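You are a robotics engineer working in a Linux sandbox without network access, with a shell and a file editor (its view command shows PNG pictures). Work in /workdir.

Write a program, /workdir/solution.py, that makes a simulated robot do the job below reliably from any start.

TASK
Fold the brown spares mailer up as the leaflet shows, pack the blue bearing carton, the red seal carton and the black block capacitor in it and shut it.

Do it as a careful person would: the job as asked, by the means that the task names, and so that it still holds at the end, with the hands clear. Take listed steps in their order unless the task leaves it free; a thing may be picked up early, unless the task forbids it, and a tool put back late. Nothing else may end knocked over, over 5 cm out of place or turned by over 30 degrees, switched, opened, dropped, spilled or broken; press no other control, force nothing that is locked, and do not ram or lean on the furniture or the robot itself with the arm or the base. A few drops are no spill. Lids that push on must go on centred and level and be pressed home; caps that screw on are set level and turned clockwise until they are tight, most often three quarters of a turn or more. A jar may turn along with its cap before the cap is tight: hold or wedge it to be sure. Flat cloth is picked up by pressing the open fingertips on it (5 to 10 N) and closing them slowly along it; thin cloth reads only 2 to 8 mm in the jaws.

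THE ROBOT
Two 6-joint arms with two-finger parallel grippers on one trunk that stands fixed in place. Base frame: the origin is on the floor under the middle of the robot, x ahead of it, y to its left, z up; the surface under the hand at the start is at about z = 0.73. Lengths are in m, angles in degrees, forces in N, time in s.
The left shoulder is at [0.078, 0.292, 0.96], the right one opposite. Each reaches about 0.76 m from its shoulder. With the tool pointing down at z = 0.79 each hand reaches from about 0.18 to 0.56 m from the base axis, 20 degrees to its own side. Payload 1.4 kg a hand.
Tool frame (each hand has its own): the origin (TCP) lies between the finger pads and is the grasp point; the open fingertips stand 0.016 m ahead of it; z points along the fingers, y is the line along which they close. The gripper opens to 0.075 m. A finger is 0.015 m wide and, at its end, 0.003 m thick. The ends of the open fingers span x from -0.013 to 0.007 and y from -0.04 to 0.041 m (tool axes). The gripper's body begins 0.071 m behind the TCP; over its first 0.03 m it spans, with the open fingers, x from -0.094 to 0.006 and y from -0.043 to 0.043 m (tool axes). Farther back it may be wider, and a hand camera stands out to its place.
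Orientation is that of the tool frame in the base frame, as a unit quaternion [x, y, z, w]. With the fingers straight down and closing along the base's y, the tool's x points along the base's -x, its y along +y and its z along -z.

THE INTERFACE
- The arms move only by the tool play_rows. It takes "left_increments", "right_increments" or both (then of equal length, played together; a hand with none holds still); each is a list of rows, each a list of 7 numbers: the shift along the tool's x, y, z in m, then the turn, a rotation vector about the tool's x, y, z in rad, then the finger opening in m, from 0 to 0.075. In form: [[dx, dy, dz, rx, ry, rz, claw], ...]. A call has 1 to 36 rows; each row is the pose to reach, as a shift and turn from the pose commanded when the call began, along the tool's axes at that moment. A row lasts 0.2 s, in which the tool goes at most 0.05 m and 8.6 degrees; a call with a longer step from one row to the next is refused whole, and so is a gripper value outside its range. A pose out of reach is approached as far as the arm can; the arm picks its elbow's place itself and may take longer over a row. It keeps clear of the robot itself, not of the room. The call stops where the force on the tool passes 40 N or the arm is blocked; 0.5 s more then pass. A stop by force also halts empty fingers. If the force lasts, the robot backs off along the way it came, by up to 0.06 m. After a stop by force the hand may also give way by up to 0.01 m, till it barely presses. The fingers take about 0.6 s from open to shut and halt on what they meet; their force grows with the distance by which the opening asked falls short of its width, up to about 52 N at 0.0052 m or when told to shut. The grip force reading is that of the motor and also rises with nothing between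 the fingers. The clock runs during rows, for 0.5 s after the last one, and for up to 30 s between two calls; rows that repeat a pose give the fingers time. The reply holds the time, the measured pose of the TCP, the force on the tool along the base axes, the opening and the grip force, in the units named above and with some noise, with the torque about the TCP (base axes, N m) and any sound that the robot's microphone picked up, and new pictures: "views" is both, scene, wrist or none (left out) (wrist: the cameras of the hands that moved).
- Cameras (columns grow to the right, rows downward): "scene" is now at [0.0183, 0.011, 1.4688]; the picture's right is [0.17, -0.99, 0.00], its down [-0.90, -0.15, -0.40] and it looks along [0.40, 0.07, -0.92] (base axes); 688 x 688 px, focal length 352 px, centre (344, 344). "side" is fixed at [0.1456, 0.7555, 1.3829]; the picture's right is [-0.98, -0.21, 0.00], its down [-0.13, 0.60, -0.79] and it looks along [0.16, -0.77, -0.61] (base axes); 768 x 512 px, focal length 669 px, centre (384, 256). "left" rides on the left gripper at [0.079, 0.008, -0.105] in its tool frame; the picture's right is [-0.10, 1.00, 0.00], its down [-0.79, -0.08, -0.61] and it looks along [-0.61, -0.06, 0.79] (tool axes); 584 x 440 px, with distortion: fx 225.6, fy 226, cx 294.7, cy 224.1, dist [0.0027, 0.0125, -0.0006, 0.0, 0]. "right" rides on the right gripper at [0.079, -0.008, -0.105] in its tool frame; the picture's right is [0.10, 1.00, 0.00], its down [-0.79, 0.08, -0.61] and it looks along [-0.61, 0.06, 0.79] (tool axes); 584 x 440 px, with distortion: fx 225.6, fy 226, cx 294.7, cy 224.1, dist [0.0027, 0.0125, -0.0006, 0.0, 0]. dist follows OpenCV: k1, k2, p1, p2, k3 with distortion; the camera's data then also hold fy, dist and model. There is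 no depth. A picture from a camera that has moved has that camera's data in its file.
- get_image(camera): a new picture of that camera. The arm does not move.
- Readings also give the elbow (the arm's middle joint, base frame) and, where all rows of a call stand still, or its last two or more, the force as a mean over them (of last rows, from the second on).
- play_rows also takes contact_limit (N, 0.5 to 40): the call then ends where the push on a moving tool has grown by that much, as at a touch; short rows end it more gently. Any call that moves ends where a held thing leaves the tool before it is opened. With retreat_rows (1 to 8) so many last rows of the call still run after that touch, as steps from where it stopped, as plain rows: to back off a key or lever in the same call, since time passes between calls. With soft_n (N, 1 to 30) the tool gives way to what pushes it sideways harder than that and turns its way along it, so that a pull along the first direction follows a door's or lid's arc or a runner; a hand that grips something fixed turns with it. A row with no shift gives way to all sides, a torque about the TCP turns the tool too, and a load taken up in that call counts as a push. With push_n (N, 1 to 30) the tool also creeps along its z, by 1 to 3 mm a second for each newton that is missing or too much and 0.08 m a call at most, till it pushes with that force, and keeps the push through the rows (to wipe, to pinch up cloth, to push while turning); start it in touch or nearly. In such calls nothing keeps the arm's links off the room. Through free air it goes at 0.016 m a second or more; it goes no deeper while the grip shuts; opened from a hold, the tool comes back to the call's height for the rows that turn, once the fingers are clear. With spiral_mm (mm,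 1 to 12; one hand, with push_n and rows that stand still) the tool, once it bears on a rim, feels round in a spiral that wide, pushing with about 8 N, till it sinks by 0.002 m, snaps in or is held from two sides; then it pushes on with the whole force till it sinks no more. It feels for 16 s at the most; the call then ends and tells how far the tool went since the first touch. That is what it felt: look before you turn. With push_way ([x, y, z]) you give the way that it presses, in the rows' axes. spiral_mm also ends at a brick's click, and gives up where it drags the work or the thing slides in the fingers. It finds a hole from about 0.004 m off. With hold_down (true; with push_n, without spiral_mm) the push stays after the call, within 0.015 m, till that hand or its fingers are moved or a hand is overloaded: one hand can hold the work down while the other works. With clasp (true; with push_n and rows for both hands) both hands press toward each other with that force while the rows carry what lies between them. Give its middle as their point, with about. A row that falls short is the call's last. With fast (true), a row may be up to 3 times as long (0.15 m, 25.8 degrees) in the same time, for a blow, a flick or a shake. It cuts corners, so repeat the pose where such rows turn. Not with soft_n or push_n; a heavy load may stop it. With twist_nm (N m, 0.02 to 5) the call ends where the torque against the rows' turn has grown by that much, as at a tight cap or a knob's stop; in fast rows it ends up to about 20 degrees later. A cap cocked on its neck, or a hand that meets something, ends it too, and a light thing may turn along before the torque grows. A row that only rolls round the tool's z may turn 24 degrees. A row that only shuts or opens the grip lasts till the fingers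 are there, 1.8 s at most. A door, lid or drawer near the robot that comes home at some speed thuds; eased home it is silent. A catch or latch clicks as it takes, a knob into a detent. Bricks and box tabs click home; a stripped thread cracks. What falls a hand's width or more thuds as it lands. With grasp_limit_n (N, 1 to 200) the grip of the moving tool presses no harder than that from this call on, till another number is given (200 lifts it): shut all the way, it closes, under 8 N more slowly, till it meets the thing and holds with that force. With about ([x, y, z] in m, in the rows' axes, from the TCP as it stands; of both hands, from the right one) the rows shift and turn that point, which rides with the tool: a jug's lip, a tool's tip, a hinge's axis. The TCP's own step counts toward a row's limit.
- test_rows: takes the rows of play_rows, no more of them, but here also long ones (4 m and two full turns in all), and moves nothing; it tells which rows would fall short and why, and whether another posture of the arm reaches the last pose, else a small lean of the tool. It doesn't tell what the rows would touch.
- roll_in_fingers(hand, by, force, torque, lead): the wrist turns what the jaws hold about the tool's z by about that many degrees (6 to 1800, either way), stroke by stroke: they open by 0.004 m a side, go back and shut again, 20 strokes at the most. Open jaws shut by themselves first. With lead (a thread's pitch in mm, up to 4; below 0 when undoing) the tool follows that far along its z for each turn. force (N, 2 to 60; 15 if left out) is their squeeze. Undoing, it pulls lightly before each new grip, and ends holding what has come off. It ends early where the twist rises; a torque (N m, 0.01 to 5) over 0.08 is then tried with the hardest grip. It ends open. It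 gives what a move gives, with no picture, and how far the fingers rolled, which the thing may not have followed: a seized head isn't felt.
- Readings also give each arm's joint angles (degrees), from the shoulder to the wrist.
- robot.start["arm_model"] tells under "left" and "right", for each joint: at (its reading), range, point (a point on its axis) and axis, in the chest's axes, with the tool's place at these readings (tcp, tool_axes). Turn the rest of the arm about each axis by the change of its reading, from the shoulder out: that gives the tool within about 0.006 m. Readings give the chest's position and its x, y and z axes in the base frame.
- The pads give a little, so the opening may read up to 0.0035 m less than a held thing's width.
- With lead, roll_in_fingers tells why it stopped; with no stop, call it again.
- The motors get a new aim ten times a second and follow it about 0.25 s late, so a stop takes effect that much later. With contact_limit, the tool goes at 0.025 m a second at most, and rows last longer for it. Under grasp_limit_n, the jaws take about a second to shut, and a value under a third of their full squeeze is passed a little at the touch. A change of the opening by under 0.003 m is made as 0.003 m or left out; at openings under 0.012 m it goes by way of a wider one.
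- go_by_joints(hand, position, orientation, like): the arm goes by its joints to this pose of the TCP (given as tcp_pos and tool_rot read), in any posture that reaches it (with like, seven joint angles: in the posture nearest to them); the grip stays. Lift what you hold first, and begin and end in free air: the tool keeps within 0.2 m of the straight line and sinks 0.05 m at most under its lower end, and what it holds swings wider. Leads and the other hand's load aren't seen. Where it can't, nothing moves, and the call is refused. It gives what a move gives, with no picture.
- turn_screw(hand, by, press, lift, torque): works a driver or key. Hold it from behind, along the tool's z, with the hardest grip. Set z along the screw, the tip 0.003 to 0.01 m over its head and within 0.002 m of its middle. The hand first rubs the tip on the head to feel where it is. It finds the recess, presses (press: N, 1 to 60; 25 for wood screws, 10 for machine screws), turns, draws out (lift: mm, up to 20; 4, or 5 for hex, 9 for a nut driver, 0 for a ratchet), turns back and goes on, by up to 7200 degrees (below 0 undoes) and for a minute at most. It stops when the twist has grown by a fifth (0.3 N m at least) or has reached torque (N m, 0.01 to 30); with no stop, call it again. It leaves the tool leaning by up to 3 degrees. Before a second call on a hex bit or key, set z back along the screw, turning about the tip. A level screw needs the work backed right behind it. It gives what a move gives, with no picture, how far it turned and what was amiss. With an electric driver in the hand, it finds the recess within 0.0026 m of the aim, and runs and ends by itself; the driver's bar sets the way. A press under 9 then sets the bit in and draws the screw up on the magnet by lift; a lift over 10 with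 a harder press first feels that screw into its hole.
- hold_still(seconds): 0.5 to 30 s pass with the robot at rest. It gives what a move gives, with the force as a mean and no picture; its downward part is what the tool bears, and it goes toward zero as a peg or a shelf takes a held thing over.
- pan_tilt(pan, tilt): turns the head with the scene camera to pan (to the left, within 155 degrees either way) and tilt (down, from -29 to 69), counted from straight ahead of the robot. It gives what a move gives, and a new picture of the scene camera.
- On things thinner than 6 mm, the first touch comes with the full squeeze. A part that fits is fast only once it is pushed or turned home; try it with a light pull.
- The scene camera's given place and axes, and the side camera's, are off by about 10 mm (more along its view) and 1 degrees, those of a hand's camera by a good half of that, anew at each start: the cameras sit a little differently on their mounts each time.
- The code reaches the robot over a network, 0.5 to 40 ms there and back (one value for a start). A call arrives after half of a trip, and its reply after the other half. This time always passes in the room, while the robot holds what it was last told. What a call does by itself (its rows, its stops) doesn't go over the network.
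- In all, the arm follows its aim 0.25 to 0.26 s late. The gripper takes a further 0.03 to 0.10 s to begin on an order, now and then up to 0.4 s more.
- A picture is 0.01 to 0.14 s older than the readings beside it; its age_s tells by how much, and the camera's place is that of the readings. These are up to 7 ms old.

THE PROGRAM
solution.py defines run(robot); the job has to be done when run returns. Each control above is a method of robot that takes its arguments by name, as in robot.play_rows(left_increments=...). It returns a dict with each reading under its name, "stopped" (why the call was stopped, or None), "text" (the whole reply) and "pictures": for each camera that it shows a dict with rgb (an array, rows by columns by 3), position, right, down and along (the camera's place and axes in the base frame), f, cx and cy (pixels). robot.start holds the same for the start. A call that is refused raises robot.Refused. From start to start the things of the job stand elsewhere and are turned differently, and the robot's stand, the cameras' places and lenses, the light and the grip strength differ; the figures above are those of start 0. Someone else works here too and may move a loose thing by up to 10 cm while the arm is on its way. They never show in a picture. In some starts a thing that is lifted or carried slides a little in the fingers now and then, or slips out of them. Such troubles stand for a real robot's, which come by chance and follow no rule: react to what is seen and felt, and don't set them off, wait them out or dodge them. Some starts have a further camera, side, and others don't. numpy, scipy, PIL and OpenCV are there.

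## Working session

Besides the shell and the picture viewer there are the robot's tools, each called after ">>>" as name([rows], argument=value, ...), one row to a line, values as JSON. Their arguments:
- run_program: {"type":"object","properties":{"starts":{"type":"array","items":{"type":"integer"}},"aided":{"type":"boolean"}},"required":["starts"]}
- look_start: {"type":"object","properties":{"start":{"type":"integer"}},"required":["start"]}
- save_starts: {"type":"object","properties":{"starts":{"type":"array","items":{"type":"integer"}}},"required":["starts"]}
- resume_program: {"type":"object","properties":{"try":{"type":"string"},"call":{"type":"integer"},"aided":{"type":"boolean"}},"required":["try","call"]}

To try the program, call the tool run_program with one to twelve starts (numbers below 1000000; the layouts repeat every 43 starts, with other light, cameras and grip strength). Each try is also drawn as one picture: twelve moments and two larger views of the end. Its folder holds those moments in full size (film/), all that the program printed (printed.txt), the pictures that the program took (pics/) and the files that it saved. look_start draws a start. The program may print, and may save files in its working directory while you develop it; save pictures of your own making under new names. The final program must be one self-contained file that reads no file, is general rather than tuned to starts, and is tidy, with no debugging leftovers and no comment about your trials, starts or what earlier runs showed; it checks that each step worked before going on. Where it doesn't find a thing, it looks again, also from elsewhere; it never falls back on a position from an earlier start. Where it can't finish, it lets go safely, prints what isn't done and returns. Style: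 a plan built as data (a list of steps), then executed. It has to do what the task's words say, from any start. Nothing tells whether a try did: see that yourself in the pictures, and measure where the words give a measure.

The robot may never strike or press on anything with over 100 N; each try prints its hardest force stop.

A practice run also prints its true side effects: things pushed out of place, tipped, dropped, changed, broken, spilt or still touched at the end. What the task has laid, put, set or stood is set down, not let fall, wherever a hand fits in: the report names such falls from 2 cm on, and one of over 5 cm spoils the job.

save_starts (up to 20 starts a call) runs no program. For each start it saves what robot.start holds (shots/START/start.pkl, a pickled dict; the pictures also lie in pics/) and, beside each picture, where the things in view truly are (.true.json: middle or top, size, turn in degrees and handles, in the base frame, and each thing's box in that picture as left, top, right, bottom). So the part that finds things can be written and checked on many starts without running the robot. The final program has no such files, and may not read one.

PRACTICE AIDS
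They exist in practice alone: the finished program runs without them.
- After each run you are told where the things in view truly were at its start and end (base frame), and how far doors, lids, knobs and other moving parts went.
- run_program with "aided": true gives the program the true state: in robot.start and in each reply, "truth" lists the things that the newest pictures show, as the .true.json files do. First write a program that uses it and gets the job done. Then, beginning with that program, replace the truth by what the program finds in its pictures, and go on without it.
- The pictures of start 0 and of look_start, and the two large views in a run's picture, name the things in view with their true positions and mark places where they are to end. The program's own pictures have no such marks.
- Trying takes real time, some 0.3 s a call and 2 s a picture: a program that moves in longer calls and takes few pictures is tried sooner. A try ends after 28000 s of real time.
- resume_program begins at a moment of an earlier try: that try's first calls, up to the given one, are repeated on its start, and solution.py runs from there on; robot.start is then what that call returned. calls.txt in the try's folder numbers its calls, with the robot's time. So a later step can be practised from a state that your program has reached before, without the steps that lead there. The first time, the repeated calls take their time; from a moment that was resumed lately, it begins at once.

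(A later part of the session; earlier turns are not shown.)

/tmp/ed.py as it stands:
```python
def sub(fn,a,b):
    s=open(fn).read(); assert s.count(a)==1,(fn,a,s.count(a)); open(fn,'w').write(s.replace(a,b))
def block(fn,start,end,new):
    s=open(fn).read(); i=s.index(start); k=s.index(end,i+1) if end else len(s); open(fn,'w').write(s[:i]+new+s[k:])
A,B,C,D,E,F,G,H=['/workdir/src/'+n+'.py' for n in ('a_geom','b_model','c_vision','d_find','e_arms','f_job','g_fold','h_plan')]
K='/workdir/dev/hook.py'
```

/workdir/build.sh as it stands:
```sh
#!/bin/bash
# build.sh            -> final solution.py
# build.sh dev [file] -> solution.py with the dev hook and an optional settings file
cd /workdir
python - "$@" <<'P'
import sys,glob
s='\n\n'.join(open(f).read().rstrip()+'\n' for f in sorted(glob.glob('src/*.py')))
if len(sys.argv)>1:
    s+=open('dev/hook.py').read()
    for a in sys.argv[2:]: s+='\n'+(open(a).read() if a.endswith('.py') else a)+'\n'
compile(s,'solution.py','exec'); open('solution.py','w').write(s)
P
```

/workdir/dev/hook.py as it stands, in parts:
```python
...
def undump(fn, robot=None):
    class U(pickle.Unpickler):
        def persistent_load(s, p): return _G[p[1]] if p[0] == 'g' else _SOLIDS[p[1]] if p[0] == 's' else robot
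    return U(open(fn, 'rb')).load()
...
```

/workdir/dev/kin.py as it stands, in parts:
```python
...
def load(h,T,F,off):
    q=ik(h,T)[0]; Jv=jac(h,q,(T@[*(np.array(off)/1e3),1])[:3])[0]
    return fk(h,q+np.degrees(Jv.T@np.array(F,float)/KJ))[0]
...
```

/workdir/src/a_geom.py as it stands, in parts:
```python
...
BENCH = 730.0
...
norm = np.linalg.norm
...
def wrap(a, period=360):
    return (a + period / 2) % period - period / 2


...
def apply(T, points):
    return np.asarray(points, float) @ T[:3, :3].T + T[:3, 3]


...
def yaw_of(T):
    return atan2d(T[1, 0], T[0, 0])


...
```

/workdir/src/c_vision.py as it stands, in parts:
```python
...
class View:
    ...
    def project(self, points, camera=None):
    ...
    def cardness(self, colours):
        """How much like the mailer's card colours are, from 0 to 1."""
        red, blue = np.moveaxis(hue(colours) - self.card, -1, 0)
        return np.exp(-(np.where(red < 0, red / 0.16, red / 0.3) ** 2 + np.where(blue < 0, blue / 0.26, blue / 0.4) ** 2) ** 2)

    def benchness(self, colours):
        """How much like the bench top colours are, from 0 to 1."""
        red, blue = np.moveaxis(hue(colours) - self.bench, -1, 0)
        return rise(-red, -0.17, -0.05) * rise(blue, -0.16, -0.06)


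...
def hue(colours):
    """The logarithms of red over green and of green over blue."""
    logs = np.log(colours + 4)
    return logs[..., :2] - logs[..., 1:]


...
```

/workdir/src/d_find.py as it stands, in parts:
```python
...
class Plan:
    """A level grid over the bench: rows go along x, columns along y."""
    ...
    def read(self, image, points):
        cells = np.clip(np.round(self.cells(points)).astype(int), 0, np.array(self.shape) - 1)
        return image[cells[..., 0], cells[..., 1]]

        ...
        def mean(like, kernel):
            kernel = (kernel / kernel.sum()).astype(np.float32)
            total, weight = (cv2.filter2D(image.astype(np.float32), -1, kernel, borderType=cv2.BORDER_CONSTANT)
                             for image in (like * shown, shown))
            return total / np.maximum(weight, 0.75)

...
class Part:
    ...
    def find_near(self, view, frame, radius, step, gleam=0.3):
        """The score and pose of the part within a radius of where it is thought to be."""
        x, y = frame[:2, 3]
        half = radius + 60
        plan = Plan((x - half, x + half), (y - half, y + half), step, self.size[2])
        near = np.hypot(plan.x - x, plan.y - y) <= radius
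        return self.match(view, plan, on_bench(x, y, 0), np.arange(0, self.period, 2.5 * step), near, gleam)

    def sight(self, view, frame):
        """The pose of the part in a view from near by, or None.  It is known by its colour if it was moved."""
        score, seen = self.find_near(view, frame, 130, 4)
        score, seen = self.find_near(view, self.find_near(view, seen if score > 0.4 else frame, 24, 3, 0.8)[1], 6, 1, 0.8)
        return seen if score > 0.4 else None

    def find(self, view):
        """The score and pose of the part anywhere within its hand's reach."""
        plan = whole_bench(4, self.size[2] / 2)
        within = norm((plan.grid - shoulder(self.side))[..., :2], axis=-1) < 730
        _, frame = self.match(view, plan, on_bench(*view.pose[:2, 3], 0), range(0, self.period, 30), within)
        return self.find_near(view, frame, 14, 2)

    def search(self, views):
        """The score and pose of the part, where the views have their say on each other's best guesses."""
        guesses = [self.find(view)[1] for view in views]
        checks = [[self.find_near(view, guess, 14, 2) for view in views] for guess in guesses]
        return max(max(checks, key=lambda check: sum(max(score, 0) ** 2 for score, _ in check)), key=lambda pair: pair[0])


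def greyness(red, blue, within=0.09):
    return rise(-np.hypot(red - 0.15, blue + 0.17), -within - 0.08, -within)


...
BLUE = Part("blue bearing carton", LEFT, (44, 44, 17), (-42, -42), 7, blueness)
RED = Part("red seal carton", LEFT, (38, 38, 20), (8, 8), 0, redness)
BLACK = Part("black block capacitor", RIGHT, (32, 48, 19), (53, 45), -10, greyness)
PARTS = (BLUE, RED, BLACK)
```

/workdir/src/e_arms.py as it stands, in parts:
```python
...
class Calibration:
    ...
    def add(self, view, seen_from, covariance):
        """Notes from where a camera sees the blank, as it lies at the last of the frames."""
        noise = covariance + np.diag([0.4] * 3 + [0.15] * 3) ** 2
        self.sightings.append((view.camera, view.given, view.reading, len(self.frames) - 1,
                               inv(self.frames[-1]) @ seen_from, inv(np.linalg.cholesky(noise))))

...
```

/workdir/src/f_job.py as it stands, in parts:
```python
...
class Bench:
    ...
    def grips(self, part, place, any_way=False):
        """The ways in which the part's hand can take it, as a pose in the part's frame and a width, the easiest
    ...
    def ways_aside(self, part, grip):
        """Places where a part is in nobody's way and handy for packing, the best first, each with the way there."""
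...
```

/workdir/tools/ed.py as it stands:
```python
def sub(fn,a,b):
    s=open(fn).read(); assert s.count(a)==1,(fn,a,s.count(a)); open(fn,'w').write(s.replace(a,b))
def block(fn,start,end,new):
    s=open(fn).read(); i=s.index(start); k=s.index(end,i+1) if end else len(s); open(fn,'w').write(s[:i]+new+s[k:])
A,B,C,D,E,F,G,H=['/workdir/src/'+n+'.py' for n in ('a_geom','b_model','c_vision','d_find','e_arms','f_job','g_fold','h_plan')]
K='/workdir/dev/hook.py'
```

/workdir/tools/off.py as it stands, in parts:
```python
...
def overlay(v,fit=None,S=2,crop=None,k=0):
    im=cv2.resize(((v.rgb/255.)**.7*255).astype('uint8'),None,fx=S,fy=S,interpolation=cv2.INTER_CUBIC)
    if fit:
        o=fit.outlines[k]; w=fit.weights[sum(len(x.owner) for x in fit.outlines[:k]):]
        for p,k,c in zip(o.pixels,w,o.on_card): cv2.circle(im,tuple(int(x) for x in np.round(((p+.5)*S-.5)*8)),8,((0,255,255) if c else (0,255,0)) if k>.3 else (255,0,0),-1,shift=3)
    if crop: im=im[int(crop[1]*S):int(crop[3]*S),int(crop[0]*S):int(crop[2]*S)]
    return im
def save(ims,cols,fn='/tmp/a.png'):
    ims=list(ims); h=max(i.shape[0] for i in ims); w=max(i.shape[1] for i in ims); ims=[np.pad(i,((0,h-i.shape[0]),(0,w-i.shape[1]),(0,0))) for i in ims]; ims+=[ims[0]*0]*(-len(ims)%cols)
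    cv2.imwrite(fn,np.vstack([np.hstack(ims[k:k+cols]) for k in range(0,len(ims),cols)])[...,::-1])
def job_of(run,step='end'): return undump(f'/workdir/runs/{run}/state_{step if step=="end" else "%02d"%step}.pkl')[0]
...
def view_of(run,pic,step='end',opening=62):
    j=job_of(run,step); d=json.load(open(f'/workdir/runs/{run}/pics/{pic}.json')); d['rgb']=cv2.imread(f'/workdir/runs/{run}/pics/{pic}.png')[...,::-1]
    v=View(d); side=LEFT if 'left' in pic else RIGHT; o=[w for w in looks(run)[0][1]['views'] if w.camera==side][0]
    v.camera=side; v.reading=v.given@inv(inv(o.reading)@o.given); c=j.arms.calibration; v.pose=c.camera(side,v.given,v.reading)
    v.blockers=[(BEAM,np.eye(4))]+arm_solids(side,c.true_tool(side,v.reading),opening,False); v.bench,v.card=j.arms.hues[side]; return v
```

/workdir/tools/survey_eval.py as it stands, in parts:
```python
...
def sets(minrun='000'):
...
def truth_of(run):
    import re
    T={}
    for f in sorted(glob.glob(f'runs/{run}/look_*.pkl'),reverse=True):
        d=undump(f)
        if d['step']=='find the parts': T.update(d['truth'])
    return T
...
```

```bash
cd /workdir; cat > /tmp/t.py <<'E'
exec(open('/workdir/tools/off.py').read())
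import os
ims=[]
for run in ('092_start82','092_start8','092_start2','092_start64','092_start58','088_start18','088_start20','085_start0','085_start12','085_start29'):
    states=sorted(glob.glob(f'runs/{run}/state_[0-9][0-9].pkl')); P=[]
    for f in states:
        if int(f[-6:-4]) in (3,4,5,19,20,21): P+=[(p.name,T) for p,T in undump(f)[0].places.items()]
    done=set()
    for f in sorted(glob.glob(f'runs/{run}/pics/*t.json')):
        pic=os.path.basename(f)[:-5]; d=json.load(open(f))
        if not 0.84<d['position'][2]<0.94: continue
        n=int(pic[:3])
        if os.path.exists(f'runs/{run}/pics/{n-1:03d}_scene.png') or os.path.exists(f'runs/{run}/pics/{n-2:03d}_scene.png'): continue
        v=view_of(run,pic); tcp=(v.reading)[:3,3]
        for name,T in P:
            if norm((tcp-T[:3,3])[:2])<25 and (name,tuple(T[:2,3])) not in done and 60<tcp[2]-BENCH<105:
                done.add((name,tuple(T[:2,3]))); part=[p for p in PARTS if p.name==name][0]
                s0,a=part.find_near(v,T,130,4); s1,b=part.find_near(v,part.find_near(v,a if s0>.4 else T,24,3,.8)[1],6,1,.8)
                s2,c=part.find_near(v,a,8,1)
                print(run,pic,name[:4],f'{s0:.2f} {s2:.2f} {s1:.2f}',(b-T)[:2,3],(b-c)[:2,3],wrap(yaw_of(b)-yaw_of(c),part.period))
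                im=overlay(v,S=2); px=v.project(apply(b,part.solid.corners))*2+.5
                for p in px: cv2.circle(im,tuple(p.round().astype(int).tolist()),2,(255,255,0),-1)
                x,y=px.mean(0).astype(int); im=np.pad(im,((120,120),(120,120),(0,0))); ims.append(im[y+10:y+230,x+10:x+230])
save(ims,6)
E
time python /tmp/t.py
```

```text
092_start82 044_left red  0.65 0.74 0.70 [-4. -5.] [0. 0.] 0.0
092_start82 058_right blac 0.35 0.39 0.39 [0. 0.] [0. 0.] 2.4999999999998437
092_start82 360_left blue 0.24 0.24 0.37 [0. 5.] [1. 1.] 0.0
092_start8 044_left blue 0.84 0.89 0.89 [-2.  3.] [0. 0.] 0.0
092_start2 044_left blue 0.78 0.86 0.88 [-1.  6.] [0. 1.] 0.0
092_start2 058_left red  0.77 0.78 0.73 [ 2. -1.] [0. 0.] 0.0
092_start2 417_left blue 0.78 0.88 0.89 [0. 0.] [0. 0.] 0.0
092_start2 431_left red  0.80 0.82 0.80 [ 1. -2.] [ 1. -1.] 0.0
092_start64 044_left blue 0.90 0.87 0.89 [ 26. -16.] [0. 0.] 0.0
092_start64 070_right blac 0.70 0.79 0.79 [-1. -1.] [1. 0.] 2.4999999999996874
092_start64 391_right blac 0.68 0.79 0.81 [0. 1.] [ 0. -1.] -2.4999999999994884
092_start58 058_left red  0.61 0.65 0.71 [1. 2.] [0. 0.] 0.0
088_start18 056_right blac 0.64 0.73 0.75 [-5.  0.] [0. 0.] 0.0
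088_start20 057_left red  0.83 0.87 0.86 [ 0. -3.] [ 1. -1.] -2.4999999999997726
088_start20 069_right blac 0.73 0.81 0.81 [-1.  0.] [0. 0.] 0.0
085_start0 057_left red  0.80 0.84 0.86 [-1.  2.] [1. 0.] 0.0
085_start0 381_left blue 0.54 0.60 0.64 [-1.  2.] [1. 1.] 2.500000000016044
085_start0 398_right blac 0.59 0.69 0.71 [-2. -3.] [0. 0.] 0.0
085_start0 416_left red  0.32 0.36 0.37 [-2.  2.] [1. 0.] 0.0
085_start12 044_left blue 0.84 0.86 0.84 [ 1. -1.] [0. 0.] 0.0
085_start29 044_right blac 0.62 0.73 0.75 [-3.  2.] [0. 0.] 0.0
085_start29 322_left blue 0.63 0.69 0.82 [1. 4.] [0. 0.] 0.0
085_start29 339_right blac 0.61 0.62 0.64 [ 2. -1.] [-1.  0.] 0.0
085_start29 358_left red  0.71 0.75 0.76 [-2.  3.] [0. 0.] 0.0
real	1m17.979s
user	1m9.027s
sys	0m7.143s
```

View /tmp/a.png

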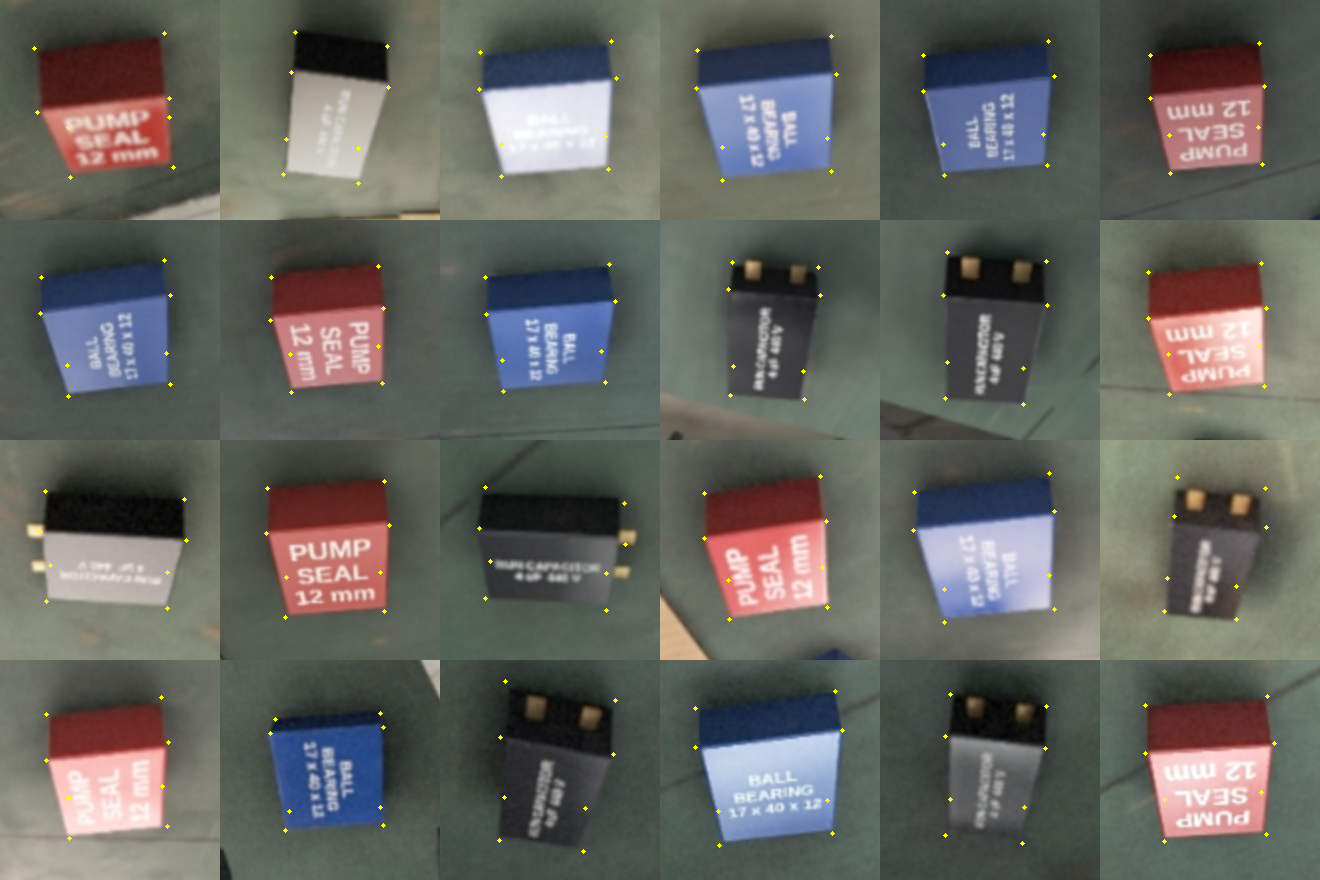

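```bash
cd /workdir; cat > /tmp/t.py <<'E'
exec(open('/workdir/tools/off.py').read())
ims=[]
for run,pic,part,st in (('092_start82','058_right',BLACK,5),('092_start82','360_left',BLUE,19),('085_start0','416_left',RED,19),('085_start0','381_left',BLUE,19)):
    v=view_of(run,pic); T=[T for p,T in job_of(run,st).places.items() if p.name==part.name][0]; x,y=T[:2,3]
    plan=Plan((x-70,x+70),(y-70,y+70),1,part.size[2]); c,sh=v.plan(plan.grid); h=np.moveaxis(hue(c)-v.bench,-1,0); b,k=v.benchness(c),v.cardness(c)
    print(v.bench,v.card,'mid',np.round(h[:,65:75,65:75].mean((1,2)),2).tolist(),'ring',np.round(h[:,105:110,65:75].mean((1,2)),2).tolist(),np.round(h[:,65:75,105:110].mean((1,2)),2).tolist())
    ims+=[c.astype('uint8')]+[np.repeat((m*255).astype('uint8')[...,None],3,2) for m in (part.likeness(*h),greyness(*h,.3),b,k,sh)]
save([cv2.resize(i,None,fx=1.4,fy=1.4) for i in ims],6)
E
time python /tmp/t.py
```

```text
[-0.1  0.3] [0.2 0.4] mid [0.14000000059604645, -0.20000000298023224] ring [0.09000000357627869, -0.05000000074505806] [0.10999999940395355, -0.029999999329447746]
[-0.1  0.3] [0.2 0.4] mid [0.09000000357627869, -0.28999999165534973] ring [0.07000000029802322, -0.07000000029802322] [0.10000000149011612, -0.07999999821186066]
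[-0.1  0.2] [0.2 0.3] mid [0.27000001072883606, -0.14000000059604645] ring [0.10999999940395355, -0.05999999865889549] [0.07000000029802322, -0.029999999329447746]
[-0.1  0.2] [0.2 0.3] mid [0.05000000074505806, -0.3400000035762787] ring [0.07000000029802322, -0.029999999329447746] [0.09000000357627869, -0.05000000074505806]
real	0m2.625s
user	0m1.827s
sys	0m0.891s
```

View /tmp/a.png

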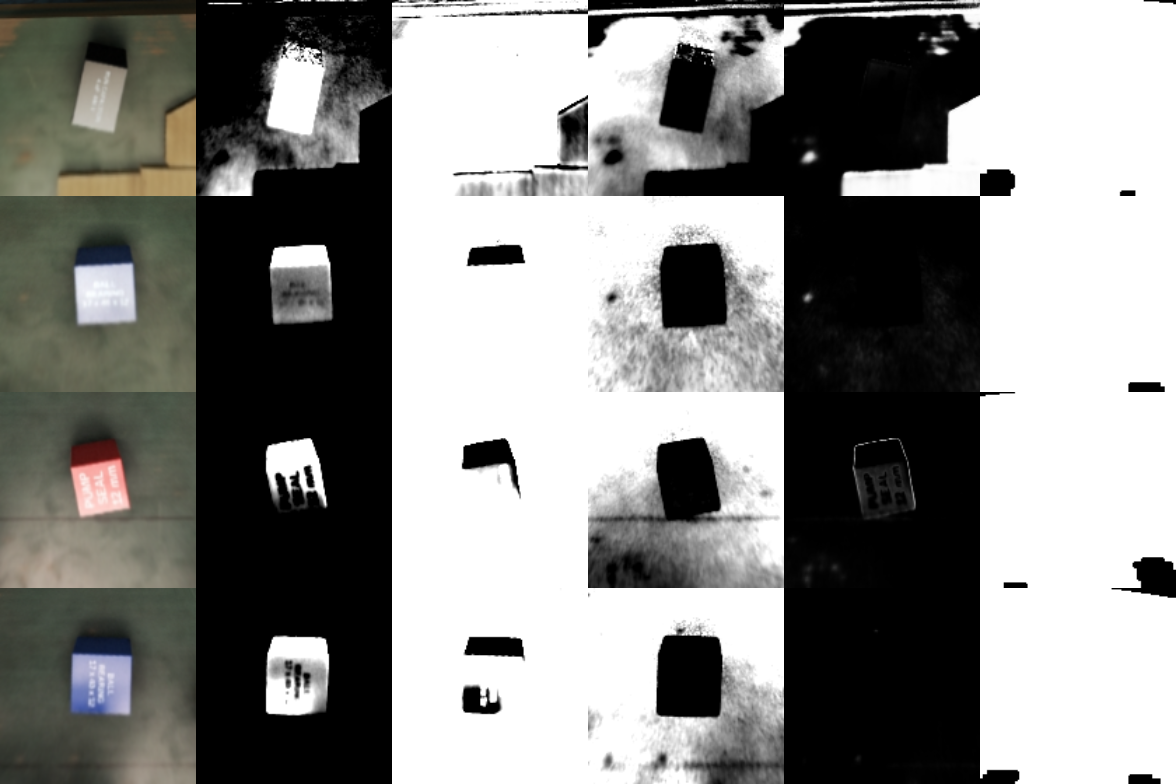

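```bash
cd /workdir; cat > /tmp/e.py <<'E'
exec(open('/workdir/tools/ed.py').read())
block(D,'    def sight(self, view, frame):','    def find(self, view):','''    def sight(self, view, frame):
        """The pose of the part in a view from near by, or None.  If it was moved, it must be known by its colour."""
        (stayed, here), (moved, there) = self.find_near(view, frame, 24, 3, 0.8), self.find_near(view, frame, 130, 4)
        score, seen = self.find_near(view, there if moved > max(stayed + 0.1, 0.4) else here, 6, 1, 0.8)
        return seen if score > 0.2 else None

''')
E
python /tmp/e.py; cat > /tmp/t.py <<'E'
exec(open('/workdir/tools/survey_eval.py').read())
S=sets()
for k,(run,ds) in S.items():
    T=truth_of(run); o=f'{k:>3}'
    for part in PARTS:
        s,p=part.search(ds[0]['views']); t=T.get(part.name)
        o+=f' | {s:.2f} {norm(p[:2,3]-np.array(t["centre"][:2])*1e3):4.0f}'
    print(o)
j=job_of('092_start8',3); t=time.time()
part=[p for p in j.places if p.name==BLUE.name][0]
g=next(j.grips(part,j.places[part],True))[0]; pl,way=next(j.ways_aside(part,g)); print(pl[:2,3],yaw_of(pl),time.time()-t,{p.name[:4]:T[:2,3] for p,T in j.places.items()})
E
time python /tmp/t.py; ./build.sh dev "NOTES=lambda i: i in (28,)" "VERBOSE=lambda i: i in (17,27,28)"
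```

```text
  5 | 0.80   22 | 0.79   22 | 0.69   18
  0 | 0.82    3 | 0.76    4 | 0.71    5
 12 | 0.87   16 | 0.68   28 | 0.74   29
 29 | 0.75   13 | 0.57   12 | 0.71   10
 18 | 0.71   26 | 0.53    6 | 0.74   13
 20 | 0.83    4 | 0.75    7 | 0.71   11
  2 | 0.74    5 | 0.68    8 | 0.72   23
 35 | 0.68   31 | 0.53   24 | 0.52   13
 58 | 0.51    3 | 0.68    5 | 0.24  508
 64 | 0.76   25 | 0.77   21 | 0.78   11
  8 | 0.64   29 | 0.54   31 | 0.72   16
 82 | 0.55   17 | 0.41   19 | 0.79    5
[560. 350.] 140.71059313745866 2.061690092086792 {'blue': array([628., 416.]), 'red ': array([716., 306.]), 'blac': array([ 472., -178.])}
real	1m20.168s
user	1m27.699s
sys	0m1.314s
```

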